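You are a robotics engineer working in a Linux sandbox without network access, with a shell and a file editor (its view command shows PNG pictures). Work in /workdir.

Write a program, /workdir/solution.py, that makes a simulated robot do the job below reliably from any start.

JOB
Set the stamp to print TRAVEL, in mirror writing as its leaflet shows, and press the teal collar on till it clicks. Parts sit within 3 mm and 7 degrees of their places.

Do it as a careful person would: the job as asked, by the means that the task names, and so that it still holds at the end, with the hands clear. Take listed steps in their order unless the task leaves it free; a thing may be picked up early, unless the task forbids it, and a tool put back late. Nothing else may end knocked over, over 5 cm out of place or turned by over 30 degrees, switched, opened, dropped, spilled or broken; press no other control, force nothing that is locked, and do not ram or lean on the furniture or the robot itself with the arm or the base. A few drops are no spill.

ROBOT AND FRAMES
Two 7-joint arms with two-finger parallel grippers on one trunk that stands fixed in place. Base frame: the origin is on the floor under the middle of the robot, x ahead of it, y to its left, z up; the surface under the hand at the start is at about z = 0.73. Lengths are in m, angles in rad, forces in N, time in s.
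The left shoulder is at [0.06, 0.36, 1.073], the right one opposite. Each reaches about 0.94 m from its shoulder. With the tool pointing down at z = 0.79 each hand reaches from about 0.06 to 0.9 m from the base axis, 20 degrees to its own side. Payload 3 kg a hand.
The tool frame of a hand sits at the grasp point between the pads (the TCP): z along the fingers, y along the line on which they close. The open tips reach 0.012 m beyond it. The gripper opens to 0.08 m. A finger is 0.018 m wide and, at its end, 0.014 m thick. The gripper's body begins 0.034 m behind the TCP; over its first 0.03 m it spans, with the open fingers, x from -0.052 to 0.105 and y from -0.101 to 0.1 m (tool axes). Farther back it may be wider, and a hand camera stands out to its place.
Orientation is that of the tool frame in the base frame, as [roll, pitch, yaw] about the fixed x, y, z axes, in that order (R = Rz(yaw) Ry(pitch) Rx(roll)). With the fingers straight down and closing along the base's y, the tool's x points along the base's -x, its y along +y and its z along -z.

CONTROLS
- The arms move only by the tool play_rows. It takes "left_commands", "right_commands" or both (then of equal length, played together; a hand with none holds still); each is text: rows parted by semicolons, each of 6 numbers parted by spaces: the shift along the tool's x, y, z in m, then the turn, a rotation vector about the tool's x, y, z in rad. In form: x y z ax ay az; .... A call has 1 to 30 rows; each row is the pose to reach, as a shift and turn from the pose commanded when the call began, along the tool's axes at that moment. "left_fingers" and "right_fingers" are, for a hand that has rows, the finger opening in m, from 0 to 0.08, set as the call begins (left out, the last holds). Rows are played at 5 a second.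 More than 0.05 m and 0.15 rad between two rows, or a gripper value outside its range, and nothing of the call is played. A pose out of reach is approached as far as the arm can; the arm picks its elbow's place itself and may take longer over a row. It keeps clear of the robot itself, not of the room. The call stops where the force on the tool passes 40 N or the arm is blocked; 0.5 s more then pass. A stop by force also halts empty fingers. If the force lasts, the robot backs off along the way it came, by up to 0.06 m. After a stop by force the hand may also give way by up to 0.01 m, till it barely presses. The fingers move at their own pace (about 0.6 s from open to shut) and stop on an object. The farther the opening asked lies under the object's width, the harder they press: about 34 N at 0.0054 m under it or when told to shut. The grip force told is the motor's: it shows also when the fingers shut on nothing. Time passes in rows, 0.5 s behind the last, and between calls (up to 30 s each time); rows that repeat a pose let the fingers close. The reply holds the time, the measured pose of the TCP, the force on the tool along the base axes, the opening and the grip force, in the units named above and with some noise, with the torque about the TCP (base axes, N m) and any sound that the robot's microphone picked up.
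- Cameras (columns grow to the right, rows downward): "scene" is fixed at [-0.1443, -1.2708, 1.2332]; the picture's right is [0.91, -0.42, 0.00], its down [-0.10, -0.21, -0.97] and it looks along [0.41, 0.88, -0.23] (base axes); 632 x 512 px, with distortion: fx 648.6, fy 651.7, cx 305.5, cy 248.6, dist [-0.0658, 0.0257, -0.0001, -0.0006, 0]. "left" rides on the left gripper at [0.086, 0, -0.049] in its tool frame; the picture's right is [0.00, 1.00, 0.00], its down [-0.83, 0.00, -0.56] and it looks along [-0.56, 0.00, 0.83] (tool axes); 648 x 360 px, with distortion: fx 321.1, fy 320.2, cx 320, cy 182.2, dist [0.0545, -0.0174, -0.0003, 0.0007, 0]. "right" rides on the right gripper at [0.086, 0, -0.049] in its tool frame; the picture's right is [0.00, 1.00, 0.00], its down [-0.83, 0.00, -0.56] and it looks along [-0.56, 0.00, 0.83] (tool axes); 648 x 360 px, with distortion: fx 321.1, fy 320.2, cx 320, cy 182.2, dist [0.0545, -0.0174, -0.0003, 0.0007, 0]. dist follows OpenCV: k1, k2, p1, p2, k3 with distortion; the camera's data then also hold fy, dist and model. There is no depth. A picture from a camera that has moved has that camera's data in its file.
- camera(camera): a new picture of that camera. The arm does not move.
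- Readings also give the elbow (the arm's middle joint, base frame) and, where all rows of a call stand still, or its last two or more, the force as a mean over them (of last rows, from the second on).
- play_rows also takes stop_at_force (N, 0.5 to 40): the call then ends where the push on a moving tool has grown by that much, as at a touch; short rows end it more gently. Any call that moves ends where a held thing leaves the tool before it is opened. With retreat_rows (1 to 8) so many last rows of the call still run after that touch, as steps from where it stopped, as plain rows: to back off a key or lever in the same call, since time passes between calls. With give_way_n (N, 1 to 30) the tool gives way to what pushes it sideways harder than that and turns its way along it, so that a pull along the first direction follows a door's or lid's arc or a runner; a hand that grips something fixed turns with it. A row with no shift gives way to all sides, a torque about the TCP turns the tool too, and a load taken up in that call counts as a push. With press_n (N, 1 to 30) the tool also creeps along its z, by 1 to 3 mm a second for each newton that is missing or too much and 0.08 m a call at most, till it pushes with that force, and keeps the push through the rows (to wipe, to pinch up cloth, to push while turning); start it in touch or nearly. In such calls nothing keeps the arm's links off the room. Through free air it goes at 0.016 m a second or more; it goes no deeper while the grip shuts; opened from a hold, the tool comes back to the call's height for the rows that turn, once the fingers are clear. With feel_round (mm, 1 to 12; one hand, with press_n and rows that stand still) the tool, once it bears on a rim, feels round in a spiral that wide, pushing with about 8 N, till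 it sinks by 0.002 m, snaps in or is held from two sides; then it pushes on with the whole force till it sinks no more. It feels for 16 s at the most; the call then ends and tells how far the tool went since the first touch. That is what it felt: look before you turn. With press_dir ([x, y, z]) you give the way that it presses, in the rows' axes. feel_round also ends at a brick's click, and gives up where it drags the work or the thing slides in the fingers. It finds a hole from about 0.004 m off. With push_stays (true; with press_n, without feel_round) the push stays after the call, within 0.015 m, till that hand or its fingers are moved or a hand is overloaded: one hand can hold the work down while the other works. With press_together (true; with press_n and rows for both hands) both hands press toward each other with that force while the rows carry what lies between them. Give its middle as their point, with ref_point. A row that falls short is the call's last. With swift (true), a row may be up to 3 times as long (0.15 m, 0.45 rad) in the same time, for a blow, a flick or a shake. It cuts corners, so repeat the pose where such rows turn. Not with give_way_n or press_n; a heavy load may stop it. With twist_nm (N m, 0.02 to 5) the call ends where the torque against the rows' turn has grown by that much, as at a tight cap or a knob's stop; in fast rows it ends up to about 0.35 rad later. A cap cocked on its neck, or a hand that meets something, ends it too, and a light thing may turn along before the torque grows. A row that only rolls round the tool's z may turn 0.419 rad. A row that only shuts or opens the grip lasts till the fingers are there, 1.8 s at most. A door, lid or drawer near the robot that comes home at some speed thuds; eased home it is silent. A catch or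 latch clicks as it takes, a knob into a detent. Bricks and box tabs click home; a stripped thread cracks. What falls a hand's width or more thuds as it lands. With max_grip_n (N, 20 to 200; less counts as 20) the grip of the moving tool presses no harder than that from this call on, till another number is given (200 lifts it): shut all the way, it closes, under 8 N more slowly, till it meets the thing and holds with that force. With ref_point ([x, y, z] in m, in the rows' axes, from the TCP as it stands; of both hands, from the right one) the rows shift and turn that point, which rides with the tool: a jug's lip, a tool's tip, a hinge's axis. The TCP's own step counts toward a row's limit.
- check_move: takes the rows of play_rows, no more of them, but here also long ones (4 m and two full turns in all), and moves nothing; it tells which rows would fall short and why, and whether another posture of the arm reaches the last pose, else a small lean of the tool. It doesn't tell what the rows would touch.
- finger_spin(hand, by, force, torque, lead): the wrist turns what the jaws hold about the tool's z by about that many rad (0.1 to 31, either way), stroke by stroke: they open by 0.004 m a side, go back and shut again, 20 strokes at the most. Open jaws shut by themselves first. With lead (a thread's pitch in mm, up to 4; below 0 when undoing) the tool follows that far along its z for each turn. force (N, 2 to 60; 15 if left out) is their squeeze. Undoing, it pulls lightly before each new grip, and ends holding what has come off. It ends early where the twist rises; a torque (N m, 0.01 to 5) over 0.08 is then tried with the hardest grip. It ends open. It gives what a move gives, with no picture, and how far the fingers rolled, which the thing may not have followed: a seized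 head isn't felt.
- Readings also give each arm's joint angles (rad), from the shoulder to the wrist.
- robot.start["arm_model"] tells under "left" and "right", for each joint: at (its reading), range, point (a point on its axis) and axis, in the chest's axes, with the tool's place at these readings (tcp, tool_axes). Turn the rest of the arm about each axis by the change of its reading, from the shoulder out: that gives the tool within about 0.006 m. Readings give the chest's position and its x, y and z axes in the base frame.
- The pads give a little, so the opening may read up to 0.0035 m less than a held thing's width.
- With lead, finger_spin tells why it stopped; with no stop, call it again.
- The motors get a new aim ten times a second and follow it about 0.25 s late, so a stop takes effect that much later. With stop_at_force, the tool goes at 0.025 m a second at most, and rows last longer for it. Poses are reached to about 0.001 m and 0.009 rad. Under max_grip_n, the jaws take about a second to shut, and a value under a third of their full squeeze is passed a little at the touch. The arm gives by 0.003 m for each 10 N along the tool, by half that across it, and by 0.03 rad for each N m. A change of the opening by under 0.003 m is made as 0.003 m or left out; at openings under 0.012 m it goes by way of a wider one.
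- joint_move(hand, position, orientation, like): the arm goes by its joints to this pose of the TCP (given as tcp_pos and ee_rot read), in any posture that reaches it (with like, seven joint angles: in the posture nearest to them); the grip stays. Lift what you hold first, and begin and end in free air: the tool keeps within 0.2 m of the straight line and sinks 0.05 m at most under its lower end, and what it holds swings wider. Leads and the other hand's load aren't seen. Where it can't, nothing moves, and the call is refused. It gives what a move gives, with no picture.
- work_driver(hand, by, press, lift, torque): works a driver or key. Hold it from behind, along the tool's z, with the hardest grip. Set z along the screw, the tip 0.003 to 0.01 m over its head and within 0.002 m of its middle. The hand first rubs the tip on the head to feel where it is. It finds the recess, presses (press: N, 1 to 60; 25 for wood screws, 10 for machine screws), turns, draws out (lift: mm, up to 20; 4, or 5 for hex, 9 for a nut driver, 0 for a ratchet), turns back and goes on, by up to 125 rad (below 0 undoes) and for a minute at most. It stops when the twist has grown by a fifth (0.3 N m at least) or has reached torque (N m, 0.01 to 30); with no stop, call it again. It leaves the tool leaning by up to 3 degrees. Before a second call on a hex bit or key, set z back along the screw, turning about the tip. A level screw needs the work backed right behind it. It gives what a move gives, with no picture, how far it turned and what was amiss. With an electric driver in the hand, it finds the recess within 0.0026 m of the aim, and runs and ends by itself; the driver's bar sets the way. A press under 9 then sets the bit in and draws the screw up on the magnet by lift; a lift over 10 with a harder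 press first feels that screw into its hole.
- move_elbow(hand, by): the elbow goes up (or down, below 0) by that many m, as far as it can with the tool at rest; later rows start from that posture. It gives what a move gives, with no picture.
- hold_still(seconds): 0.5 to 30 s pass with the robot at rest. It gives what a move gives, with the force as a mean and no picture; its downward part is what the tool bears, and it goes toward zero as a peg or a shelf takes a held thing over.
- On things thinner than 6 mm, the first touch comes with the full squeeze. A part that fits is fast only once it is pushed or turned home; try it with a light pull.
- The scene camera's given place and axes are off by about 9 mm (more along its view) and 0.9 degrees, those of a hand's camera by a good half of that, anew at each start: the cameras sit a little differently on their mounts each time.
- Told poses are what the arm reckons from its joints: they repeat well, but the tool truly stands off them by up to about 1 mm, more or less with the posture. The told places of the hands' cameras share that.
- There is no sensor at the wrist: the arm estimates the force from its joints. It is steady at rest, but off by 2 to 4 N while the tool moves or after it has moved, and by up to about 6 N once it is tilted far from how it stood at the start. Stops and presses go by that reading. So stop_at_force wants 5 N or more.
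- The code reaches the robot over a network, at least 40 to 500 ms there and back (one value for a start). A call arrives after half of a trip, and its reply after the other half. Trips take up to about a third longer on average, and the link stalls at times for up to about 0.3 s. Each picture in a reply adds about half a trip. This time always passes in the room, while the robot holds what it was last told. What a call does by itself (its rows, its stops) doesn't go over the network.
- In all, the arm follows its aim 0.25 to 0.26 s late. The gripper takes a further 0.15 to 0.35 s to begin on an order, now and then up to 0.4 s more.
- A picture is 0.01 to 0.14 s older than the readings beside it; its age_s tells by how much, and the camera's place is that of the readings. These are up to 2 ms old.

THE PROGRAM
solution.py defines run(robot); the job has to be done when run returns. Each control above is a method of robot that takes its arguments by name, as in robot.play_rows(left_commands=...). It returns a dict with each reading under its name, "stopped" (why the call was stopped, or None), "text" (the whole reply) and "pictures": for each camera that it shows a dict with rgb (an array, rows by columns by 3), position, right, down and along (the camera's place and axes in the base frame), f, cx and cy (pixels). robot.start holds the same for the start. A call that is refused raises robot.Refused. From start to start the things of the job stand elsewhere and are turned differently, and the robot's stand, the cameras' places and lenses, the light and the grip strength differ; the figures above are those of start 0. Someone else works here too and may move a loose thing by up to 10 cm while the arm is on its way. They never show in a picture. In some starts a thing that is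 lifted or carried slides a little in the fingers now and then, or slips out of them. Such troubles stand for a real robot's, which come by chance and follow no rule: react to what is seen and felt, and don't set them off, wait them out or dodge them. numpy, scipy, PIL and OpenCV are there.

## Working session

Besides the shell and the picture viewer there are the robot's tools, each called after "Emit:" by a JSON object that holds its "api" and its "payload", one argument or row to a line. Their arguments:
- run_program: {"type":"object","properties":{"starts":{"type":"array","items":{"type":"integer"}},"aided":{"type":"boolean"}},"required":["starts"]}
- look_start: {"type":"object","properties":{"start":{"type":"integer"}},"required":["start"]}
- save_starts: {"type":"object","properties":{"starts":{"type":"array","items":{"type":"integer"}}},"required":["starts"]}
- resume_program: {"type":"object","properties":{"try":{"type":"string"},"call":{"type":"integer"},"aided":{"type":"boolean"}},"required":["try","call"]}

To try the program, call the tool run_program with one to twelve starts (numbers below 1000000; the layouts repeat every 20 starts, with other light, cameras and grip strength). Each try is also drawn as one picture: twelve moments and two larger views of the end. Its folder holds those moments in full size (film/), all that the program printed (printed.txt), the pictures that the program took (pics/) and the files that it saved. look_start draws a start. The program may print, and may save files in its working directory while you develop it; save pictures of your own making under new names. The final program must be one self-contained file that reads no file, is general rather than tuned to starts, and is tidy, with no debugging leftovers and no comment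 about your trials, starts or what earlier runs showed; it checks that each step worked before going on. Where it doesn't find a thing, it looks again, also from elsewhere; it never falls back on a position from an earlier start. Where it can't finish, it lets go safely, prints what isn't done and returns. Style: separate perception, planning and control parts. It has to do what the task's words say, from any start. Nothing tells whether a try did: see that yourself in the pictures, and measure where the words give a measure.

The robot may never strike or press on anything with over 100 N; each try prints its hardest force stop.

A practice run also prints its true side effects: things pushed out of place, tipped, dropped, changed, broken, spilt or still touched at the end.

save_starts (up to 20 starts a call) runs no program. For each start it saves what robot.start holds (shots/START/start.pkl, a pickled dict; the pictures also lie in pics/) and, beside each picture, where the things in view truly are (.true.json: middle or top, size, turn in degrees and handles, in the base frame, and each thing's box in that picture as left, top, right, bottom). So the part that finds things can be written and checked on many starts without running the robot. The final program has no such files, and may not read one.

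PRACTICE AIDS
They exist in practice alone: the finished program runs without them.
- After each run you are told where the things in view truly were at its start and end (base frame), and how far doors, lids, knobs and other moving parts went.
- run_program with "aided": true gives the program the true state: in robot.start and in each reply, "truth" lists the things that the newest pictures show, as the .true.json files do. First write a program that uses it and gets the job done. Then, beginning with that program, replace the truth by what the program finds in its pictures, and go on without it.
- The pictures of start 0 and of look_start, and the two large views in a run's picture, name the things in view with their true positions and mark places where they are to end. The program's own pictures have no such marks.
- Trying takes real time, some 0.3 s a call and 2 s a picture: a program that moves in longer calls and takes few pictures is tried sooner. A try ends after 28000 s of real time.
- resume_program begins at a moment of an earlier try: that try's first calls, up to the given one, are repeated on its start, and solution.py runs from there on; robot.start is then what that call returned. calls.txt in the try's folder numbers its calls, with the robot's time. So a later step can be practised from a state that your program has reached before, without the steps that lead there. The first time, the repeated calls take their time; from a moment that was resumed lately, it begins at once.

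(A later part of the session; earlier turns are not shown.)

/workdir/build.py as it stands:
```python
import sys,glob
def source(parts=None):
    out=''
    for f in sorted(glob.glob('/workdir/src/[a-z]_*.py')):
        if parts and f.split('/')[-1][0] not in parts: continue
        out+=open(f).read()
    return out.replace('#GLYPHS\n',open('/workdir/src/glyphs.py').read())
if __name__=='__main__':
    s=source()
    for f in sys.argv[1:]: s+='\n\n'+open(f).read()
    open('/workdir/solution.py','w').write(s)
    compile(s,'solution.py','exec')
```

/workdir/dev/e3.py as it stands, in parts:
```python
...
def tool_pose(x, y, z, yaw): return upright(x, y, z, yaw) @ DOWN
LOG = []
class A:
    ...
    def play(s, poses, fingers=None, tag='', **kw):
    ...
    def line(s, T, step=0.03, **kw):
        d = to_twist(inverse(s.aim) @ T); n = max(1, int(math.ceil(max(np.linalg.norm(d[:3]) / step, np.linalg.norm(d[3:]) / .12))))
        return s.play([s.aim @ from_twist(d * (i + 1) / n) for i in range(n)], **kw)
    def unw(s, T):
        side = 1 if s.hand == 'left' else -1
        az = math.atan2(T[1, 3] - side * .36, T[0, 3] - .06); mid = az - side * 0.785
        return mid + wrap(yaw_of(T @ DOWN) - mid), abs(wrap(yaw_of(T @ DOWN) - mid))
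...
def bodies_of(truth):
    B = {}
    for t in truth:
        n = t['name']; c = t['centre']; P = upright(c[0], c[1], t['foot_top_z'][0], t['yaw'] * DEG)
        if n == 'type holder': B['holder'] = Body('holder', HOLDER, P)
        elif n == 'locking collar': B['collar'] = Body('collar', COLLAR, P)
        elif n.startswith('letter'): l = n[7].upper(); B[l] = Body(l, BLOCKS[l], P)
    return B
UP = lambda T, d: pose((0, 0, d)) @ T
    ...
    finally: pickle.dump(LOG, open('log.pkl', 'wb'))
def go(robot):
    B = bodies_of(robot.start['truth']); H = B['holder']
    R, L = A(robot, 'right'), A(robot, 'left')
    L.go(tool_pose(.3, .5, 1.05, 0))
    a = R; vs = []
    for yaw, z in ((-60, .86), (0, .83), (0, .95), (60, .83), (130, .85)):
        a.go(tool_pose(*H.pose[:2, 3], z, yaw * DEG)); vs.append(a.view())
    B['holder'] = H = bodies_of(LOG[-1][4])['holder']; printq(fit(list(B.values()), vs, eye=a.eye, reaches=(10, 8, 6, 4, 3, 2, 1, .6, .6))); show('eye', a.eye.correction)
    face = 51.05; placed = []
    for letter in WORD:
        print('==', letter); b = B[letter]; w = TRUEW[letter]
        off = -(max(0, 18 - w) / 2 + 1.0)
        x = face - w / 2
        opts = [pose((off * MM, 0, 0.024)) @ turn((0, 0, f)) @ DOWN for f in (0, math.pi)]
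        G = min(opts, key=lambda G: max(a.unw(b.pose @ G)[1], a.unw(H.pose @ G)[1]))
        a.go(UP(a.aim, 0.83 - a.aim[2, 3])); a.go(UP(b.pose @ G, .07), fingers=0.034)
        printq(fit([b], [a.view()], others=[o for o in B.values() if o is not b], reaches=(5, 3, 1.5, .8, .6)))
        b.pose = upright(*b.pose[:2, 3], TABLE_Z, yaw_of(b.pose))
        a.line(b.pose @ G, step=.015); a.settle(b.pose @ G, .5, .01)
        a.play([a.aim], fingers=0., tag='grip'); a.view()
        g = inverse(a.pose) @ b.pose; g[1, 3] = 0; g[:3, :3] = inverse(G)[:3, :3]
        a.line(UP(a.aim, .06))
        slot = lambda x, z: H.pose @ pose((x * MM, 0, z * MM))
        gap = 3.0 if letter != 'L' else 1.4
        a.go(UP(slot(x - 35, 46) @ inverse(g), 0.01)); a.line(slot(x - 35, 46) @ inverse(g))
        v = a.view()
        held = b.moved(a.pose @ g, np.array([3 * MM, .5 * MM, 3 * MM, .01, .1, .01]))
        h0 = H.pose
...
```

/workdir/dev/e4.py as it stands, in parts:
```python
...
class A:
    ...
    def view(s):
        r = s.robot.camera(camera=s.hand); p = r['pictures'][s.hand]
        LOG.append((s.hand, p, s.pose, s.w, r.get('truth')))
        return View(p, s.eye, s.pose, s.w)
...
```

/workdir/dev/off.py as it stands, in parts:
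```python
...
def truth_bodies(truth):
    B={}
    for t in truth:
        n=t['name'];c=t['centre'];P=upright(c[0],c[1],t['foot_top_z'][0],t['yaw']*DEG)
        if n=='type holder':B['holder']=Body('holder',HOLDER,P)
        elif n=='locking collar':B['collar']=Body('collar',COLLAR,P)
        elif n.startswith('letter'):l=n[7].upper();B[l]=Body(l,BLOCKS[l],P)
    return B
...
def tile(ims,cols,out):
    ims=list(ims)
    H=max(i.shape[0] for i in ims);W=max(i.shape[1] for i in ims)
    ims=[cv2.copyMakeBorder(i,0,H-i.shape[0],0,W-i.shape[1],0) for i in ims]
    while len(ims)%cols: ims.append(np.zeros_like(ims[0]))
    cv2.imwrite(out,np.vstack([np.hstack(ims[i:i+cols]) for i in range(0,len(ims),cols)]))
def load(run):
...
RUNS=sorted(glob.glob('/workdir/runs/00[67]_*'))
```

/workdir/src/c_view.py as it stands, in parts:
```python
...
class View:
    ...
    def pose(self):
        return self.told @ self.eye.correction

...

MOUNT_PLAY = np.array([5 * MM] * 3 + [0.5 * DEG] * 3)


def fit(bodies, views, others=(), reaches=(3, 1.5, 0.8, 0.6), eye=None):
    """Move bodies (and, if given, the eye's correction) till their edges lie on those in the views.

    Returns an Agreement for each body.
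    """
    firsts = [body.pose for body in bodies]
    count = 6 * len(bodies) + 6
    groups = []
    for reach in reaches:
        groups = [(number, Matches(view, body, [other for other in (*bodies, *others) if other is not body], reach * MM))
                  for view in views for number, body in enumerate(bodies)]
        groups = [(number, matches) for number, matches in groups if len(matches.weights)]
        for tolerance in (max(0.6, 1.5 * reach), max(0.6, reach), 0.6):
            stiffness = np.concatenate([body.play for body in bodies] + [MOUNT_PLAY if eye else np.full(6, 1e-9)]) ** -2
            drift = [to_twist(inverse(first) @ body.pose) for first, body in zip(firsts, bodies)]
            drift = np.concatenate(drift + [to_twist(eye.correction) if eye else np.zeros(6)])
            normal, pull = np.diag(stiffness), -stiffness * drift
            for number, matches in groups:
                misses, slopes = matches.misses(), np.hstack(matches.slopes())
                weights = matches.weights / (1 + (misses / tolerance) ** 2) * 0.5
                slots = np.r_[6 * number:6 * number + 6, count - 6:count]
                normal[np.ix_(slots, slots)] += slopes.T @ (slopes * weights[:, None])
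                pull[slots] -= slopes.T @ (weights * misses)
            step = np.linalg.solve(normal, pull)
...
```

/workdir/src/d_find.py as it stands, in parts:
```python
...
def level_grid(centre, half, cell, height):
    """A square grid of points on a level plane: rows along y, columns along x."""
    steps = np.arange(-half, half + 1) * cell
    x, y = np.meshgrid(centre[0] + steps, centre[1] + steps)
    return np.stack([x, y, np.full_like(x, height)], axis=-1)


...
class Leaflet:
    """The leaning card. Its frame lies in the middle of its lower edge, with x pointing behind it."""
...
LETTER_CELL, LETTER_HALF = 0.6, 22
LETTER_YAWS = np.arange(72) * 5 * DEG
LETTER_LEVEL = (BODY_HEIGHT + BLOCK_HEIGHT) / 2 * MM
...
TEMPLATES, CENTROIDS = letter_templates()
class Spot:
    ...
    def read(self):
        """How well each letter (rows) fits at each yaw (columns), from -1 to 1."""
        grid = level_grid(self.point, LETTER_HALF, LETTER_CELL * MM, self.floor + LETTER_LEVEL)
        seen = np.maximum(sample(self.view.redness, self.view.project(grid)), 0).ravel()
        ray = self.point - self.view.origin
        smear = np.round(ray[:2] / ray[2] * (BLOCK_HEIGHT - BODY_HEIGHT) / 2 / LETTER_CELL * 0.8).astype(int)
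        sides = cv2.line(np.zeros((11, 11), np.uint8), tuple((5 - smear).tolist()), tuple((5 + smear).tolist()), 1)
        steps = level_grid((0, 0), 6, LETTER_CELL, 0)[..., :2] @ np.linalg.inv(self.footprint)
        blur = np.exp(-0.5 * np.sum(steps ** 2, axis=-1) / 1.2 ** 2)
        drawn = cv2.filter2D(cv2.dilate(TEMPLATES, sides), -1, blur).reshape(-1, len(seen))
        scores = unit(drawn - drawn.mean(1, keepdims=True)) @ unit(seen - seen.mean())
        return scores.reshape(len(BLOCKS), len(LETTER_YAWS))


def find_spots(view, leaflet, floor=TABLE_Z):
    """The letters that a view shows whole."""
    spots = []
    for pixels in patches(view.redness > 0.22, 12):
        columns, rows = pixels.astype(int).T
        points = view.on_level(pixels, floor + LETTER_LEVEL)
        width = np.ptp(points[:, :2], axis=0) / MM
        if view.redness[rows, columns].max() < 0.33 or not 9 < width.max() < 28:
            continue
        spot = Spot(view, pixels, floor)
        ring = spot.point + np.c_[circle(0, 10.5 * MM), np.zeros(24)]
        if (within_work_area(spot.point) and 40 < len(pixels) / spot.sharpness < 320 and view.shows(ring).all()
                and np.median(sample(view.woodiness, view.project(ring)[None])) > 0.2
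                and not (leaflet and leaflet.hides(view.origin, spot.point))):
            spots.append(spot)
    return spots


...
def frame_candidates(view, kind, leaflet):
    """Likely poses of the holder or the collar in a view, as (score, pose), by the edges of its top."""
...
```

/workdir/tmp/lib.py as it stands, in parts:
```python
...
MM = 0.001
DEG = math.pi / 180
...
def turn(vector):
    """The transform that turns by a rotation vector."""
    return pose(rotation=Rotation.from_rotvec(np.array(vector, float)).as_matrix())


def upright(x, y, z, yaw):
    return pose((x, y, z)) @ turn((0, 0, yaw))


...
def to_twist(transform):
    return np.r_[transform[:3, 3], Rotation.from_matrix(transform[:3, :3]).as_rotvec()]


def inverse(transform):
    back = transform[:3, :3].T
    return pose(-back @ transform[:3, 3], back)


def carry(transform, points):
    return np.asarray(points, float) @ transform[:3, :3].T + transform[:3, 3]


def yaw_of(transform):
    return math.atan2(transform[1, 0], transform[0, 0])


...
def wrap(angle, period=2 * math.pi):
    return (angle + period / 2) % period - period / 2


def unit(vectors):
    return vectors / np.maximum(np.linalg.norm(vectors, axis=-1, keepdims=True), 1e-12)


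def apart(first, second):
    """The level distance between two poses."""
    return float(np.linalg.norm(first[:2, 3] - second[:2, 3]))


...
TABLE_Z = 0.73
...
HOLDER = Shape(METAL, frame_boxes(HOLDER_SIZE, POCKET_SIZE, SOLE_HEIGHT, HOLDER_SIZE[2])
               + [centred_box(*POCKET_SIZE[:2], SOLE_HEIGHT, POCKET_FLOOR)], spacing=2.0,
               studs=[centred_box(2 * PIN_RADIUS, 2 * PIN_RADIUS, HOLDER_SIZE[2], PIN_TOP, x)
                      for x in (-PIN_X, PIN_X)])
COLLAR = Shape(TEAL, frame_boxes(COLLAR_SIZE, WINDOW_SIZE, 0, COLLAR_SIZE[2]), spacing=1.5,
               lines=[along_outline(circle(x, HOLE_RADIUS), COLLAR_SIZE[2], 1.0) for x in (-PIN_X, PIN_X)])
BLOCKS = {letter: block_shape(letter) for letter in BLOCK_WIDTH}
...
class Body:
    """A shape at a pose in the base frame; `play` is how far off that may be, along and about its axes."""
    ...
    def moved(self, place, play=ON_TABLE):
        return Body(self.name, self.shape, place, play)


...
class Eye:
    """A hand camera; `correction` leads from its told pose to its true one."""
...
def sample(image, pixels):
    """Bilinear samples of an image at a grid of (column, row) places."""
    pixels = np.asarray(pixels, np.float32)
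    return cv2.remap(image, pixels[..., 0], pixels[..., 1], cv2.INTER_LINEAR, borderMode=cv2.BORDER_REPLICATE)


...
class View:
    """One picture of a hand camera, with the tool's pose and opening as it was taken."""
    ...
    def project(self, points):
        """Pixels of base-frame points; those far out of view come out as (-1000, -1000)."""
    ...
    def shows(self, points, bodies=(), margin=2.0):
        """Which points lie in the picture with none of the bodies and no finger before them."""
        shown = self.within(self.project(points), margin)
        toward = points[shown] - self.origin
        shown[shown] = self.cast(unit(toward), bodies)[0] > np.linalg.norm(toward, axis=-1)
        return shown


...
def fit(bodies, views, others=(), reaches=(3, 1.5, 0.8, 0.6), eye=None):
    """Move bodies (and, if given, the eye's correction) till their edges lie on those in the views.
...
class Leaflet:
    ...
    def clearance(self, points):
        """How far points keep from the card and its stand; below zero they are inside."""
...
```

```bash
cd /workdir && python3 - <<'EOF'
s=open('src/d_find.py').read()
a=s.index('        grid = level_grid(self.point, LETTER_HALF');b=s.index('def find_spots')
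s=s[:a]+'''        grid = level_grid(self.point, LETTER_HALF + 8, LETTER_CELL * MM, self.floor + LETTER_LEVEL)
        colours = sample(self.view.colours, self.view.project(grid))
        red = (colours @ np.float32([1, -2, 1])) / (colours.sum(2) + 30) ** 0.3
        red = np.maximum(red / np.percentile(red, 99), -0.1).astype(np.float32)
        cells = level_grid((0, 0), LETTER_HALF + 8, 1, 0)[..., :2]
        ink = np.maximum(red - 0.25, 1e-9) * (np.linalg.norm(cells, axis=-1) < LETTER_HALF)
        centre = np.average(cells.reshape(-1, 2), axis=0, weights=ink.ravel()) + LETTER_HALF + 8
        seen = np.array([sample(red, level_grid(centre + shift, LETTER_HALF, 1, 0)[..., :2]).ravel()
                         for shift in itertools.product((-0.8, 0, 0.8), repeat=2)])
        steps = level_grid((0, 0), 6, LETTER_CELL, 0)[..., :2] @ np.linalg.inv(self.footprint)
        blur = np.exp(-0.5 * np.sum(steps ** 2, axis=-1) / 1.1 ** 2)
        drawn = cv2.filter2D(TEMPLATES, -1, blur).reshape(-1, seen.shape[1])
        scores = unit(drawn - drawn.mean(1, keepdims=True)) @ unit(seen - seen.mean(1, keepdims=True)).T
        return scores.max(1).reshape(len(BLOCKS), len(LETTER_YAWS))


'''+s[b:]
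open('src/d_find.py','w').write(s)
EOF
cat > dev/t7.py <<'EOF'
from off import *
for run in RUNS[int(sys.argv[1])::2]:
    V,B,leaf,eyes,L=load(run);n=10 if '006' in run else 12
    for k,c in pickle.load(open('/workdir/tmp/eye%s.pkl'%run[-3:],'rb')).items(): eyes[k].correction=c
    lf=Leaflet(*leaf[:2,3],yaw_of(leaf))
    for name,kind in(('holder',HOLDER),('collar',COLLAR)):
        good=[];bad=[];t0=time.time();miss=0
        for i,v in enumerate(V[:n+4]):
            whole=v.shows(carry(B[name].pose,kind.points[::9])).mean()>.9;hit=False
            for sc,P in frame_candidates(v,kind,lf):
                b=Body(name,kind,P);q=fit([b],[v])[0]
                d=apart(b.pose,B[name].pose)*1000
                ok=d<4 and abs(wrap(yaw_of(b.pose)-yaw_of(B[name].pose),math.pi))<.05;hit|=ok
                (good if ok else bad).append((sc,q.share,q.ends,q.count/100,d))
            miss+=whole and not hit
        good,bad=np.array(good).reshape(-1,5),np.array(bad).reshape(-1,5)
        f=lambda a:'-' if not len(a) else '%s %s'%(a[a[:,0].argmax()],a[(a[:,1]*a[:,2]).argmax()])
        print(run[-3:],name,'miss',miss,'good',len(good),f(good),np.median(good,0)[:3],'bad',len(bad),f(bad),'%.1fs'%((time.time()-t0)/(n+4)),flush=True)
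EOF
cd dev && (OMP_NUM_THREADS=1 python3 t7.py 0 > ../tmp/o0.txt & sleep 2; OMP_NUM_THREADS=1 python3 t7.py 1 > ../tmp/o1.txt; wait); cat ../tmp/o0.txt ../tmp/o1.txt
```

```text
100 holder miss 0 good 9 [0.93 0.85 0.72 4.49 0.73] [0.26 0.83 1.   2.06 0.88] [0.85 0.83 0.87] bad 33 [ 0.59  0.39  0.29  4.1  20.1 ] [ 0.38  0.62  0.42  3.83 16.48] 0.8s
100 collar miss 0 good 8 [0.9  1.   1.   6.41 1.03] [0.9  1.   1.   6.41 1.03] [0.69 0.99 0.99] bad 22 [0.41 0.83 0.38 5.61 7.93] [0.41 0.83 0.38 5.61 7.93] 0.6s
102 holder miss 1 good 11 [0.88 0.73 0.67 4.31 0.74] [0.23 0.82 1.   1.96 0.77] [0.81 0.82 0.85] bad 37 [ 0.73  0.64  0.44  4.06 15.96] [  0.4    0.53   0.7    3.58 543.57] 0.7s
102 collar miss 0 good 9 [0.88 0.99 1.   6.09 0.87] [0.87 1.   1.   4.47 0.89] [0.74 0.99 1.  ] bad 18 [ 0.46  0.71  0.19  6.63 12.27] [ 0.3   0.69  0.35  3.4  14.02] 0.5s
105 holder miss 0 good 12 [0.9  0.88 0.68 4.76 0.92] [0.22 0.97 1.   1.47 0.35] [0.79 0.87 0.78] bad 36 [ 0.69  0.57  0.36  3.58 13.92] [ 0.39  0.71  0.38  4.62 15.43] 0.8s
105 collar miss 0 good 6 [0.93 0.99 1.   6.29 0.44] [0.88 0.99 1.   3.82 0.44] [0.63 0.99 1.  ] bad 16 [ 0.33  0.72  0.18  6.22 15.62] [0.26 0.5  0.8  3.66 3.09] 0.5s
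108 holder miss 0 good 13 [0.93 0.87 0.78 4.61 0.87] [0.89 0.98 0.96 4.6  0.59] [0.83 0.84 0.83] bad 35 [ 0.65  0.56  0.27  3.58 16.03] [ 0.37  0.65  0.57  4.23 17.35] 0.8s
108 collar miss 0 good 11 [0.93 1.   1.   6.41 0.14] [0.75 1.   1.   4.86 0.25] [0.69 0.99 1.  ] bad 23 [ 0.61  0.66  0.34  4.91 12.51] [ 0.31  0.73  0.32  6.17 16.27] 0.7s
110 holder miss 1 good 12 [0.87 0.83 0.89 3.99 1.36] [0.31 0.9  1.   2.21 0.71] [0.7  0.84 0.9 ] bad 36 [0.76 0.97 1.   4.43 4.44] [0.76 0.97 1.   4.43 4.44] 0.8s
110 collar miss 0 good 13 [0.95 0.99 0.97 6.63 1.2 ] [0.94 1.   1.   6.4  2.61] [0.89 0.99 1.  ] bad 25 [ 0.37  0.19  0.39  6.4  26.88] [ 0.11  0.71  0.26  4.41 16.55] 0.7s
113 holder miss 0 good 13 [0.89 0.89 0.77 4.57 1.21] [0.27 0.93 0.98 4.42 1.95] [0.81 0.89 0.85] bad 35 [0.77 0.53 0.77 4.85 8.48] [0.7  0.53 0.79 4.7  8.05] 0.8s
113 collar miss 0 good 12 [0.94 1.   1.   6.3  0.4 ] [0.14 1.   1.   1.85 0.66] [0.85 0.99 1.  ] bad 29 [0.67 0.65 0.2  4.49 9.61] [0.23 0.56 0.84 3.67 2.87] 0.8s
117 holder miss 0 good 14 [0.91 0.91 0.79 4.31 0.45] [0.7  0.89 0.97 4.84 0.35] [0.81 0.84 0.78] bad 34 [ 0.62  0.25  0.39  4.24 15.87] [ 0.52  0.71  0.64  4.41 16.88] 0.8s
117 collar miss 0 good 6 [0.9  1.   1.   6.28 0.9 ] [0.9  1.   1.   6.28 0.9 ] [0.59 0.99 1.  ] bad 10 [ 0.33  0.61  0.31  4.9  15.63] [ 0.3   0.69  0.3   6.69 15.92] 0.4s
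101 holder miss 0 good 10 [0.95 0.9  0.92 4.5  0.5 ] [0.61 0.96 0.94 3.44 0.5 ] [0.75 0.87 0.86] bad 32 [0.73 0.34 0.62 4.47 6.85] [ 0.5   0.55  0.65  4.27 10.63] 0.8s
101 collar miss 0 good 5 [0.89 0.98 0.91 6.6  0.52] [0.84 0.99 0.99 6.68 1.02] [0.8  0.98 0.99] bad 11 [ 0.31  0.72  0.26  6.68 13.67] [ 0.13  0.74  0.28  5.09 16.7 ] 0.5s
103 holder miss 0 good 14 [0.91 0.86 0.9  4.63 1.53] [0.38 0.87 1.   3.57 3.23] [0.84 0.84 0.9 ] bad 34 [ 0.66  0.51  0.2   3.58 12.62] [ 0.36  0.38  0.88  3.81 11.1 ] 0.8s
103 collar miss 0 good 9 [0.89 0.99 1.   6.07 1.56] [0.26 1.   1.   3.15 1.45] [0.59 0.99 1.  ] bad 16 [0.53 0.26 0.64 5.98 9.74] [ 0.39  0.74  0.29  6.12 17.61] 0.5s
107 holder miss 1 good 12 [0.91 0.75 0.68 4.03 0.35] [0.29 0.86 1.   2.22 1.2 ] [0.76 0.84 0.83] bad 36 [ 0.64  0.48  0.18  4.1  14.7 ] [ 0.18  0.45  0.83  2.31 10.13] 0.7s
107 collar miss 0 good 8 [0.88 0.99 1.   6.69 0.79] [0.09 1.   1.   1.75 0.47] [0.53 0.99 1.  ] bad 22 [0.44 0.46 0.87 4.74 2.11] [0.44 0.46 0.87 4.74 2.11] 0.5s
109 holder miss 1 good 10 [0.96 0.89 0.98 4.54 1.41] [0.93 0.97 0.99 4.53 0.9 ] [0.87 0.87 0.91] bad 38 [0.7  0.53 0.7  4.76 8.24] [  0.28   0.64   0.74   4.65 380.37] 0.8s
109 collar miss 1 good 8 [0.93 0.99 0.96 6.4  0.59] [0.16 1.   1.   2.63 1.94] [0.87 0.99 1.  ] bad 19 [ 0.56  0.72  0.27  6.63 12.2 ] [0.29 0.72 0.36 4.48 6.45] 0.6s
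112 holder miss 0 good 9 [0.84 0.87 0.96 4.58 0.49] [0.75 0.9  0.99 4.59 1.43] [0.72 0.88 0.88] bad 39 [ 0.63  0.48  0.55  4.85 10.45] [ 0.6   0.46  0.83  4.61 10.59] 0.8s
112 collar miss 0 good 10 [0.93 0.99 1.   6.08 0.59] [0.87 1.   1.   4.08 0.74] [0.85 0.99 1.  ] bad 22 [ 0.56  0.36  0.35  6.08 10.33] [0.27 0.38 0.71 4.11 8.2 ] 0.7s
116 holder miss 0 good 13 [0.92 0.82 0.79 4.76 0.64] [0.77 0.88 0.98 4.36 0.94] [0.78 0.85 0.9 ] bad 35 [ 0.74  0.56  0.46  3.56 18.66] [ 0.35  0.75  0.39  4.6  16.58] 0.8s
116 collar miss 0 good 10 [0.93 0.99 1.   6.29 0.15] [0.07 1.   1.   1.58 0.61] [0.85 0.99 1.  ] bad 16 [ 0.65  0.73  0.24  6.6  10.54] [ 0.31  0.69  0.3   6.65 16.79] 0.6s
119 holder miss 1 good 11 [0.87 0.75 0.98 4.57 0.15] [0.22 0.96 0.97 1.9  2.09] [0.77 0.8  0.83] bad 37 [0.64 0.47 0.69 4.6  9.96] [0.55 0.61 0.59 4.56 9.94] 0.8s
119 collar miss 0 good 9 [0.91 1.   1.   6.41 0.98] [0.91 1.   1.   6.41 0.98] [0.27 0.99 1.  ] bad 20 [ 0.33  0.65  0.16  6.33 15.51] [0.13 0.38 0.68 4.11 7.02] 0.6s
```

```bash
cd /workdir && cat > dev/t8.py <<'EOF'
from off import *
for run in RUNS[int(sys.argv[1])::2]:
    V,B,leaf,eyes,L=load(run);n=10 if '006' in run else 12
    for k,c in pickle.load(open('/workdir/tmp/eye%s.pkl'%run[-3:],'rb')).items(): eyes[k].correction=c
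    R=V[n:n+4];eye=R[0].eye;c0=eye.correction;out=[]
    for use in (['holder'],list(B)):
        eye.correction=c0
        bs=[B[k].moved(B[k].pose) for k in use]
        q=fit(bs,R,others=[B[k] for k in B if k not in use],eye=eye,reaches=(4,3,2,1,.6,.6))
        H=[b for b in bs if b.name=='holder'][0];res=[]
        for v in R:
            h=H.moved(H.pose);fit([h],[v],reaches=(1,.6));res.append(to_twist(inverse(H.pose)@h.pose)[:2]*1000)
        # where the point under the TCP seems to be, against stage 1
        cam=inverse(R[0].tool)@R[0].told;p=np.array([0,0,.045]);loc=carry(inverse(cam@eye.correction),p)
        out.append(carry(cam@c0,loc)-p)
        print(run[-3:],len(use),'shift',out[-1]*1000,'res',np.abs(res).max(0),'truth',to_twist(inverse(B['holder'].pose)@H.pose)[:2]*1000,'q %.2f %.2f'%(q[use.index('holder')].share,q[use.index('holder')].ends),flush=True)
EOF
cd dev && (OMP_NUM_THREADS=1 python3 t8.py 0 > ../tmp/o0.txt & sleep 2; OMP_NUM_THREADS=1 python3 t8.py 1 > ../tmp/o1.txt; wait); cat ../tmp/o0.txt ../tmp/o1.txt
```

```text
100 1 shift [-0.35  0.51  0.75] res [0.14 0.27] truth [ 0.04 -0.22] q 0.81 0.81
100 10 shift [-0.18  0.73  0.67] res [0.15 0.3 ] truth [ 0.06 -0.25] q 0.82 0.83
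102 1 shift [ 0.01 -0.7   0.27] res [0.2  0.11] truth [ 0.27 -0.2 ] q 0.81 0.73
102 10 shift [-0.25 -0.47  0.23] res [0.23 0.25] truth [ 0.28 -0.2 ] q 0.79 0.70
105 1 shift [ 0.22  0.41 -0.02] res [0.52 0.13] truth [0.33 0.92] q 0.86 0.71
105 10 shift [-0.14  0.3  -0.14] res [0.59 0.11] truth [0.42 0.89] q 0.85 0.65
108 1 shift [-0.44  0.02  0.16] res [0.12 0.12] truth [ 0.47 -0.03] q 0.89 0.79
108 10 shift [-0.43 -0.09  0.08] res [0.13 0.12] truth [ 0.46 -0.02] q 0.89 0.79
110 1 shift [-0.46 -0.21  0.76] res [0.38 0.28] truth [0.71 0.19] q 0.81 0.82
110 10 shift [-0.9   0.03  0.8 ] res [0.21 0.31] truth [0.75 0.13] q 0.79 0.84
113 1 shift [-1.07 -1.07  0.71] res [0.21 0.12] truth [-0.14  0.21] q 0.89 0.83
113 10 shift [-1.01 -0.31  0.71] res [0.48 0.3 ] truth [-0.19  0.27] q 0.82 0.75
117 1 shift [-1.88 -0.7   2.04] res [0.33 0.28] truth [-0.33 -0.34] q 0.83 0.86
117 10 shift [-0.95  0.28  2.  ] res [0.34 0.23] truth [-0.24 -0.24] q 0.84 0.83
101 1 shift [-0.12  0.36  0.94] res [0.19 0.13] truth [ 0.01 -0.77] q 0.87 0.88
101 10 shift [-0.25  0.28  0.71] res [0.3  0.15] truth [-0.01 -0.74] q 0.86 0.84
103 1 shift [0.18 0.18 1.21] res [0.4  0.07] truth [-1.29  0.61] q 0.73 0.73
103 10 shift [-0.87  0.17  2.21] res [0.33 0.41] truth [-1.01  0.91] q 0.74 0.85
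107 1 shift [ 0.   -0.01  0.87] res [0.2  0.11] truth [ 0.13 -0.27] q 0.85 0.78
107 10 shift [-0.16  0.29  0.78] res [0.14 0.21] truth [ 0.13 -0.32] q 0.84 0.78
109 1 shift [-0.8   0.38  0.44] res [0.23 0.22] truth [ 0.46 -0.1 ] q 0.85 0.87
109 10 shift [-0.65  0.29  0.55] res [0.24 0.19] truth [ 0.44 -0.06] q 0.85 0.86
112 1 shift [-1.59  0.15  1.24] res [0.28 0.09] truth [0.23 0.71] q 0.85 0.85
112 10 shift [-0.74  0.11  0.93] res [0.2  0.09] truth [0.31 0.66] q 0.85 0.81
116 1 shift [-1.41 -1.25  1.46] res [0.26 0.18] truth [-0.04  0.38] q 0.85 0.82
116 10 shift [-0.63 -0.69  1.39] res [0.15 0.2 ] truth [-0.04  0.35] q 0.86 0.82
119 1 shift [-0.83 -0.28  1.7 ] res [0.24 0.33] truth [-0.08  0.09] q 0.74 0.83
119 10 shift [-1.01 -0.43  1.54] res [0.26 0.32] truth [-0.03  0.1 ] q 0.73 0.82
```

```bash
cd /workdir && python3 - <<'EOF'
s=open('src/c_view.py').read()
s=s.replace('''MOUNT_PLAY = np.array([5 * MM] * 3 + [0.5 * DEG] * 3)
''','''MOUNT_PLAY = np.array([5 * MM] * 3 + [0.5 * DEG] * 3)
ALIGNED_PLAY = np.array([1 * MM] * 3 + [0.0003] * 3)
''')
s=s.replace('''    firsts = [body.pose for body in bodies]
''','''    firsts, mount = [body.pose for body in bodies], eye and eye.correction
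''')
s=s.replace("[MOUNT_PLAY if eye else np.full(6, 1e-9)]","[ALIGNED_PLAY if eye else np.full(6, 1e-9)]")
s=s.replace("[to_twist(eye.correction) if eye else np.zeros(6)]","[to_twist(inverse(mount) @ eye.correction) if eye else np.zeros(6)]")
open('src/c_view.py','w').write(s)
EOF
cat > dev/t8.py <<'EOF'
from off import *
for run in RUNS[int(sys.argv[1])::2]:
    V,B,leaf,eyes,L=load(run);n=10 if '006' in run else 12
    for k,c in pickle.load(open('/workdir/tmp/eye%s.pkl'%run[-3:],'rb')).items(): eyes[k].correction=c
    R=V[n:n+4];eye=R[0].eye;c0=eye.correction;cam=inverse(R[0].tool)@R[0].told
    lib.ALIGNED_PLAY=MOUNT_PLAY
    bs=[b.moved(b.pose) for b in B.values()]
    fit(bs,[v for v in V if v.eye is eye],eye=eye,reaches=(4,3,2,1,.6,.6));ref=eye.correction
    def err():
        P=pose((0,0,.045));return to_twist(inverse(P)@cam@eye.correction@inverse(cam@ref)@P)*1000
    eye.correction=c0;out=str(err().round(1))
    for rot in (.002,.0005):
        eye.correction=c0;lib.ALIGNED_PLAY=np.array([.001]*3+[rot]*3)
        H=B['holder'].moved(B['holder'].pose)
        fit([H],R,others=[B[k] for k in B if k!='holder'],eye=eye,reaches=(4,3,2,1,.6,.6));out+=' '+str(err().round(1))
    print(run[-3:],out,flush=True)
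EOF
cd dev && (OMP_NUM_THREADS=1 python3 t8.py 0 > ../tmp/o0.txt & sleep 2; OMP_NUM_THREADS=1 python3 t8.py 1 > ../tmp/o1.txt; wait); cat ../tmp/o0.txt ../tmp/o1.txt
```

```text
100 [ 0.3  0.8  0.1  2.6 -0.2  2.5] [ 0.5  0.2 -0.7  3.7 -1.8  2.6] [ 0.4  0.1 -0.7  2.7 -0.4  2.5]
102 [-0.4 -0.3  0.1 -1.6  2.1  1.3] [-0.4  0.2 -0.   0.2  2.7  1.1] [-0.4  0.1 -0.  -1.5  2.2  1.2]
105 [-0.   0.5 -0.3  1.5  2.   2.5] [-0.1  0.3 -0.3  0.6  3.1  2.7] [-0.1  0.3 -0.3  1.4  2.1  2.5]
108 [-0.4 -0.   0.1  0.1  2.4  1.2] [-0.1  0.  -0.1 -0.2  2.1  1.2] [-0.1  0.  -0.1  0.1  2.4  1.2]
110 [-0.7  0.   0.4 -1.8  2.3 -1.9] [-0.2 -0.1 -0.2 -0.8  3.2 -1.9] [-0.4 -0.1  0.1 -1.7  2.5 -1.9]
113 [-0.9 -0.2  0.7 -0.7  3.1 -0.6] [ 0.   0.3 -0.1  3.1  2.  -0.9] [ 0.   0.1 -0.2 -0.4  3.  -0.6]
117 [-0.7 -0.1  1.4  0.1 -0.   3.1] [ 0.4 -0.2 -0.5  0.  -1.5  3. ] [ 0.3 -0.2 -0.5  0.1 -0.2  3.1]
101 [-0.3  0.2  0.5  0.6  1.8  2.3] [-0.1  0.  -0.4 -0.3  1.9  2.4] [-0.1  0.1 -0.4  0.6  1.8  2.3]
103 [-0.4  0.1  1.5  0.7  0.6 -1.2] [-0.6 -0.1  0.4  0.3  0.7 -1.1] [-0.6 -0.   0.4  0.6  0.6 -1.2]
107 [-0.4  0.2  0.6  1.1  1.1  0.7] [-0.3  0.2 -0.1  1.4  1.3  0.8] [-0.3  0.2 -0.1  1.1  1.1  0.7]
109 [-0.8 -0.1  0.2  0.4  4.6 -1. ] [-0.3 -0.3 -0.2 -0.7  2.6 -0.8] [-0.4 -0.3 -0.2  0.3  4.4 -1. ]
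112 [-0.3  0.2  0.1  0.3  1.3 -0.4] [ 0.5  0.2 -0.9  0.9 -0.1 -0.4] [ 0.3  0.1 -0.9  0.4  1.2 -0.4]
116 [-0.3 -0.4  0.7 -1.3  0.3 -0.9] [ 0.4  0.1 -0.6 -1.1 -1.4 -1.1] [ 0.3  0.1 -0.6 -1.3  0.2 -0.9]
119 [-0.5 -0.1  0.7 -1.5  1.8  1.6] [ 0.3  0.1 -0.7 -1.2  2.   1.6] [ 0.3  0.1 -0.7 -1.5  1.8  1.6]
```

```bash
cd /workdir && cat >> dev/off.py <<'EOF'
def layout(s):
    th=[t for c in ('scene','left','right') for t in json.load(open(f'/workdir/shots/{s}/pics/000_{c}.true.json'))['things']]
    B=truth_bodies(th);lf=None
    for t in th:
        if t['name']=='stamp leaflet':
            P=upright(t['centre'][0],t['centre'][1],TABLE_Z,t['yaw']*DEG+math.pi/2)@pose((-.1015,0,0));lf=Leaflet(*P[:2,3],yaw_of(P))
    if lf is None and s==13:
        P=upright(.799,.205,TABLE_Z,10*DEG)@pose((-.1015,0,0));lf=Leaflet(*P[:2,3],yaw_of(P))
    return B,lf
EOF
cat > dev/t9.py <<'EOF'
from off import *
DOWN=np.diag([-1.,1,-1,1])
def hand(bx):
    P=[(x,y,-.034) for x in np.linspace(-bx,bx,5) for y in np.linspace(-.101,.101,21)]+[(x,y,-.034) for x in (.08,.112) for y in (-.045,0,.045)]+[(x,y,.012) for x in (-.009,.009) for y in (-.034,.034)]
    return np.array(P)
for s in range(20):
    B,lf=layout(s);out=[]
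    if lf is None: print(s,'no leaflet');continue
    for n,b in B.items():
        if n in 'OS':continue
        h={'holder':.0357,'collar':.0135}.get(n,.024)
        def cl(bx,fs,x=0): return max(min(lf.clearance(carry(b.pose@pose((xx,0,h))@turn((0,0,f))@DOWN,hand(bx))).min() for xx in (-x,x)) for f in fs)*1000
        x=.043 if n=='holder' else 0
        c=cl(.052,(0,math.pi),x)
        if c<15: out.append('%s at %s direct %.0f (thin %.0f) any %.0f (thin %.0f)'%(n,(carry(inverse(lf.pose),b.pose[:3,3])[:2]*1000).round(),c,cl(.032,(0,math.pi),x),cl(.052,np.arange(24)*15*DEG,x),cl(.032,np.arange(24)*15*DEG,x)))
    print(s,sorted(set('TRAVEL')-set(B)),' | '.join(out))
EOF
cd dev && python3 t9.py; cd ..; python3 - <<'EOF'
import cv2
a=cv2.imread('/workdir/shots/0/pics/000_scene.png')[20:200,150:330];b=cv2.imread('/workdir/shots/5/pics/000_scene.png')[40:220,250:430]
import numpy as np
cv2.imwrite('/workdir/tmp/a.png',cv2.resize(np.hstack([a,b]),None,fx=3.5,fy=3.5,interpolation=cv2.INTER_CUBIC))
EOF
```

```text
0 [] R at [ -72. -150.] direct 3 (thin 4) any 45 (thin 60)
1 [] V at [-42.  44.] direct 4 (thin 21) any 14 (thin 31)
2 [] A at [-37.  13.] direct -37 (thin -28) any 15 (thin 30) | T at [ 50. 254.] direct -30 (thin -16) any -8 (thin 11)
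3 [] R at [  37. -300.] direct -12 (thin -10) any 38 (thin 58)
4 [] E at [-94. 190.] direct 13 (thin 23) any 64 (thin 78) | V at [-61. -15.] direct -12 (thin 0) any 37 (thin 51) | A at [ -37. -139.] direct -35 (thin -31) any 13 (thin 29)
5 [] 
6 [] E at [ -57. -163.] direct 10 (thin 27) any 31 (thin 47) | A at [-22. 282.] direct -8 (thin -4) any 37 (thin 56)
7 [] 
8 [] V at [-92. 175.] direct 10 (thin 18) any 58 (thin 75) | T at [ 23. 292.] direct -18 (thin -17) any 31 (thin 51)
9 [] E at [-45. 265.] direct -0 (thin -0) any 40 (thin 58)
10 [] L at [-74.   2.] direct -3 (thin 2) any 48 (thin 63) | V at [-47. -54.] direct -15 (thin -1) any 21 (thin 38) | T at [ 17. 293.] direct 14 (thin 32) any 31 (thin 51)
11 [] A at [-66. 128.] direct -7 (thin -4) any 32 (thin 49) | T at [-33. 226.] direct -28 (thin -20) any 14 (thin 32) | collar at [ -88. -190.] direct 13 (thin 13) any 55 (thin 70)
12 [] 
13 [] V at [-79.   7.] direct 2 (thin 6) any 49 (thin 66)
14 [] A at [-78.  66.] direct 9 (thin 23) any 44 (thin 61)
15 [] V at [-72.  17.] direct -7 (thin -0) any 36 (thin 53)
16 [] T at [ -46. -114.] direct -11 (thin 5) any 20 (thin 37)
17 [] holder at [ -84. -171.] direct -12 (thin 1) any 26 (thin 43) | E at [-61.  75.] direct -0 (thin 15) any 35 (thin 50)
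18 [] holder at [ -53. -119.] direct -19 (thin -19) any 23 (thin 40) | E at [-67.  11.] direct -6 (thin -3) any 32 (thin 49) | A at [-67. 215.] direct -3 (thin -1) any 42 (thin 59)
19 [] R at [-42. -24.] direct -27 (thin -15) any 17 (thin 33) | T at [-71. 181.] direct 13 (thin 31) any 42 (thin 56)
```

View /workdir/tmp/a.png

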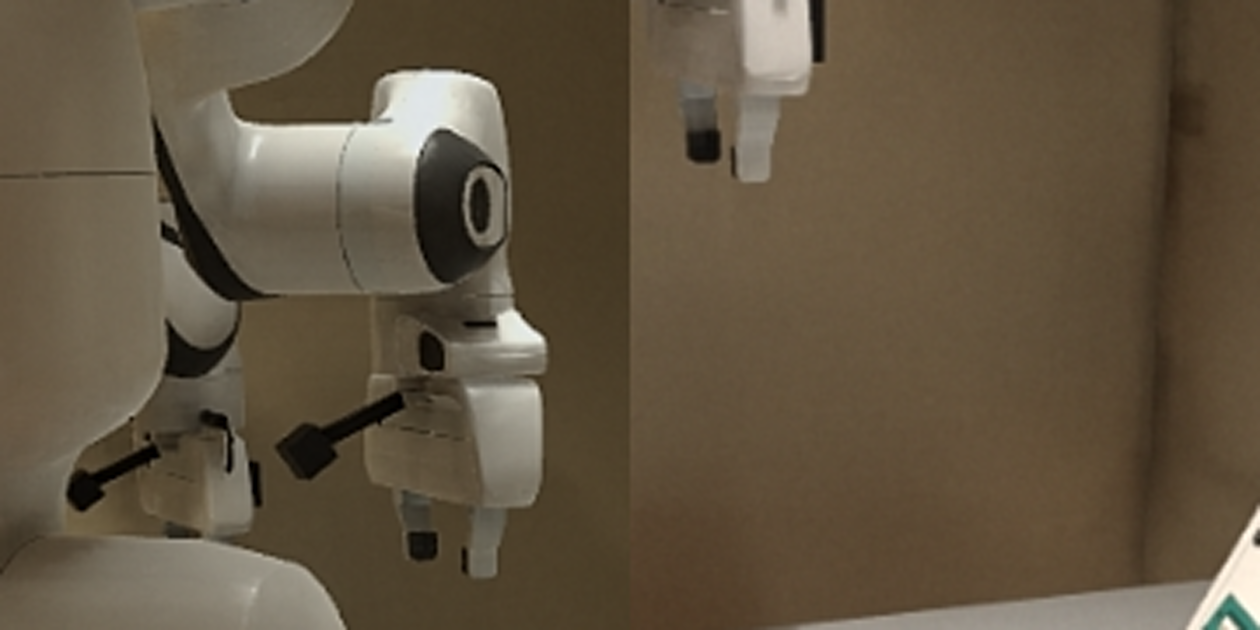

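```bash
cd /workdir && python3 - <<'EOF'
s=open('/workdir/dev/e3.py').read()
head=s[:s.index('def go(robot):')]
body='''
def go(robot):
    B = bodies_of(robot.start['truth']); H = B['holder']
    L, R = A(robot, 'left'), A(robot, 'right')
    L.go(tool_pose(.42, .42, 1.0, 0)); R.go(tool_pose(.42, -.1, 1.0, 0))
    L.go(tool_pose(.42, .13, 1.05, -math.pi / 2)); L.line(L.aim @ turn((0, -56 * DEG, 0)))
    for yaw in (0, 90, 180, -90):
        R.go(tool_pose(.42, -.17, .96, yaw * DEG)); L.view(); LOG[-1] += (R.pose,)
    L.line(tool_pose(.42, .2, 1.05, -math.pi / 2)); L.go(tool_pose(.32, .5, 1.05, 0))
    G = min((H.pose @ pose((0, 0, .016)) @ turn((0, 0, f)) @ DOWN for f in (0, math.pi)), key=lambda T: R.unw(T)[1])
    R.go(UP(G, .08), fingers=.066); R.line(G, step=.01); R.play([R.aim], fingers=0., tag='grip')
    print(robot.hold_still(seconds=1)['right_ft_force'])
    R.line(UP(G, .02), step=.005); print(robot.hold_still(seconds=1)['right_ft_force'])
    R.line(G, step=.005); R.play([R.aim], fingers=.066); R.line(UP(G, .05))
    G = min((H.pose @ pose((-.0595, 0, .0255)) @ turn((0, 0, f)) @ DOWN for f in (math.pi / 2, -math.pi / 2)), key=lambda T: R.unw(T)[1])
    R.go(UP(G, .05), fingers=.03); R.line(G, step=.01); R.play([R.aim], fingers=0., tag='grip')
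    R.line(UP(G, .035), step=.005, tag='lift'); R.view(); print([t for t in LOG[-1][4] if 'holder' in t['name']])
    R.line(G, step=.005, tag='down'); R.line(G @ pose((.02, 0, 0)), step=.005, tag='drag'); R.view(); print([t for t in LOG[-1][4] if 'holder' in t['name']])
    R.line(G @ pose((.07, 0, 0)) @ turn((0, 0, .7)), step=.005, tag='drag'); R.play([R.aim], fingers=.03); R.line(UP(R.aim, .1)); R.view()
'''
open('/workdir/dev/e5.py','w').write(head+body)
EOF
python3 build.py dev/e5.py
```

```text
(no output)
```

Emit:
{"api": "run_program", "payload": {
  "starts": [115],
  "aided": true
}}

```text
start 115: the program ran to its end; ended at 72 s after 37 calls; force stops 0; side effects: none; picture: runs/008_start115/film.png
truly, at the start (base frame, m): type holder middle [0.375, -0.014, 0.743], turned 178.0 degrees; letter l block middle [0.443, 0.066, 0.744], turned 62.0 degrees; letter e block middle [0.502, 0.096, 0.744], turned -109.0 degrees; letter v block middle [0.571, 0.082, 0.744], turned -106.0 degrees; letter a block middle [0.504, 0.041, 0.744], turned 89.0 degrees; letter r block middle [0.47, -0.249, 0.744], turned -120.0 degrees; letter t block middle [0.48, 0.215, 0.744], turned 57.0 degrees; locking collar middle [0.322, -0.167, 0.734], turned 105.0 degrees; letter o block middle [0.552, -0.29, 0.744], turned -96.0 degrees; letter s block middle [0.502, 0.265, 0.744], turned -85.0 degrees; stamp leaflet middle [0.745, 0.087, 0.863], turned -83.0 degrees; tape hub middle [0.484, -0.453, 0.757], turned -90.0 degrees; tape hub middle [0.4, -0.453, 0.757], turned -90.0 degrees; hub block middle [0.442, -0.495, 0.739], turned -90.0 degrees
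truly, at the end (base frame, m): type holder middle [0.392, -0.043, 0.743], turned 138.0 degrees; letter l block middle [0.443, 0.066, 0.744], turned 62.0 degrees; letter e block middle [0.502, 0.096, 0.744], turned -109.0 degrees; letter v block middle [0.571, 0.082, 0.744], turned -106.0 degrees; letter a block middle [0.504, 0.041, 0.744], turned 89.0 degrees; letter r block middle [0.47, -0.249, 0.744], turned -120.0 degrees; letter t block middle [0.48, 0.215, 0.744], turned 57.0 degrees; locking collar middle [0.322, -0.167, 0.734], turned 105.0 degrees; letter o block middle [0.552, -0.29, 0.744], turned -96.0 degrees; stamp leaflet middle [0.745, 0.087, 0.863], turned -83.0 degrees; letter s block middle [0.502, 0.265, 0.744], turned -85.0 degrees; tape hub middle [0.4, -0.453, 0.757], turned -90.0 degrees; tape hub middle [0.484, -0.453, 0.757], turned -90.0 degrees; hub block middle [0.442, -0.495, 0.739], turned -90.0 degrees
  grip err [-0.4  0.1  0.1  1.6 -0.  -1.9] z 0.7459 F [ 0.1 -1.8  1.1] w 0.0479 41.9 None []
[-1.1, -3.0, 0.7]
[-1.0, -0.2, -7.4]
  grip err [ 0.3 -0.1  0.   0.6 -4.  -1.7] z 0.7555 F [-1.4 -1.1  0.7] w 0.0168 42.0 None []
  lift err [ 0.4 -0.1 -0.7  5.6 -4.  -1.7] z 0.7912 F [-1.8 -1.8 -4.9] w 0.0172 42.1 None []
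[{'name': 'type holder', 'centre': [0.379, -0.014, 0.761], 'size': [0.136, 0.048, 0.027], 'yaw': 178.0, 'tilt': 16, 'foot_top_z': [0.729, 0.792]}]
  down err [-0.2 -1.4 -4.4  0.4 -5.  -1.7] z 0.7599 F [ 0.  -1.8  6.7] w 0.0168 42.0 None []
  drag err [-1.8 -0.7 -2.6  1.6 -7.   5.3] z 0.7581 F [-1.7  4.7  1.2] w 0.0168 42.4 None []
[{'name': 'type holder', 'centre': [0.376, -0.028, 0.743], 'size': [0.136, 0.048, 0.027], 'yaw': 177.0, 'tilt': 0, 'foot_top_z': [0.73, 0.757]}]
  drag err [ 0.1  0.1 -1.3 -0.6  2.  -1.7] z 0.7568 F [-4.   1.7  0.1] w 0.0168 42.2 None []
```

```bash
cd /workdir/dev && cat > t10.py <<'EOF'
from off import *
L=pickle.load(open('/workdir/runs/008_start115/log.pkl','rb'));ims=[]
for k,e in enumerate(L[:4]):
    v=View(e[1],Eye(),e[2],e[3]);T=e[5]
    # orthographic-like map on the tool's mid plane that faces the camera
    ax=1 if k%2==0 else 0
    d=carry(inverse(T),v.origin);ax=0 if abs(d[1])>abs(d[0]) else 1
    u,w=np.meshgrid(np.arange(-140,141)*MM,np.arange(-170,31)*MM);P=np.zeros(u.shape+(3,));P[...,ax]=u;P[...,2]=w
    im=cv2.resize(np.clip(sample(v.colours,v.project(carry(T,P)))[...,::-1]*1.5,0,255).astype('u1'),None,fx=2.5,fy=2.5)
    for t in range(-120,121,20):
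        x=int((t+140.5)*2.5);cv2.line(im,(x,0),(x,8),(0,255,255),1);cv2.line(im,(x,335),(x,345),(0,255,255),1);cv2.putText(im,str(t),(x-12,22),0,.35,(0,255,255))
    for t in range(-160,21,20):
        y=int((t+170.5)*2.5);cv2.line(im,(0,y),(8,y),(0,255,255),1);cv2.putText(im,str(t),(10,y+4),0,.35,(0,255,255))
    cv2.putText(im,'%s cam %s'%('xy'[ax],(d*1000).round()),(60,490),0,.5,(0,255,255));ims.append(im)
tile(ims,2,'/workdir/tmp/a.png')
EOF
python3 t10.py
```

```text
(no output)
```

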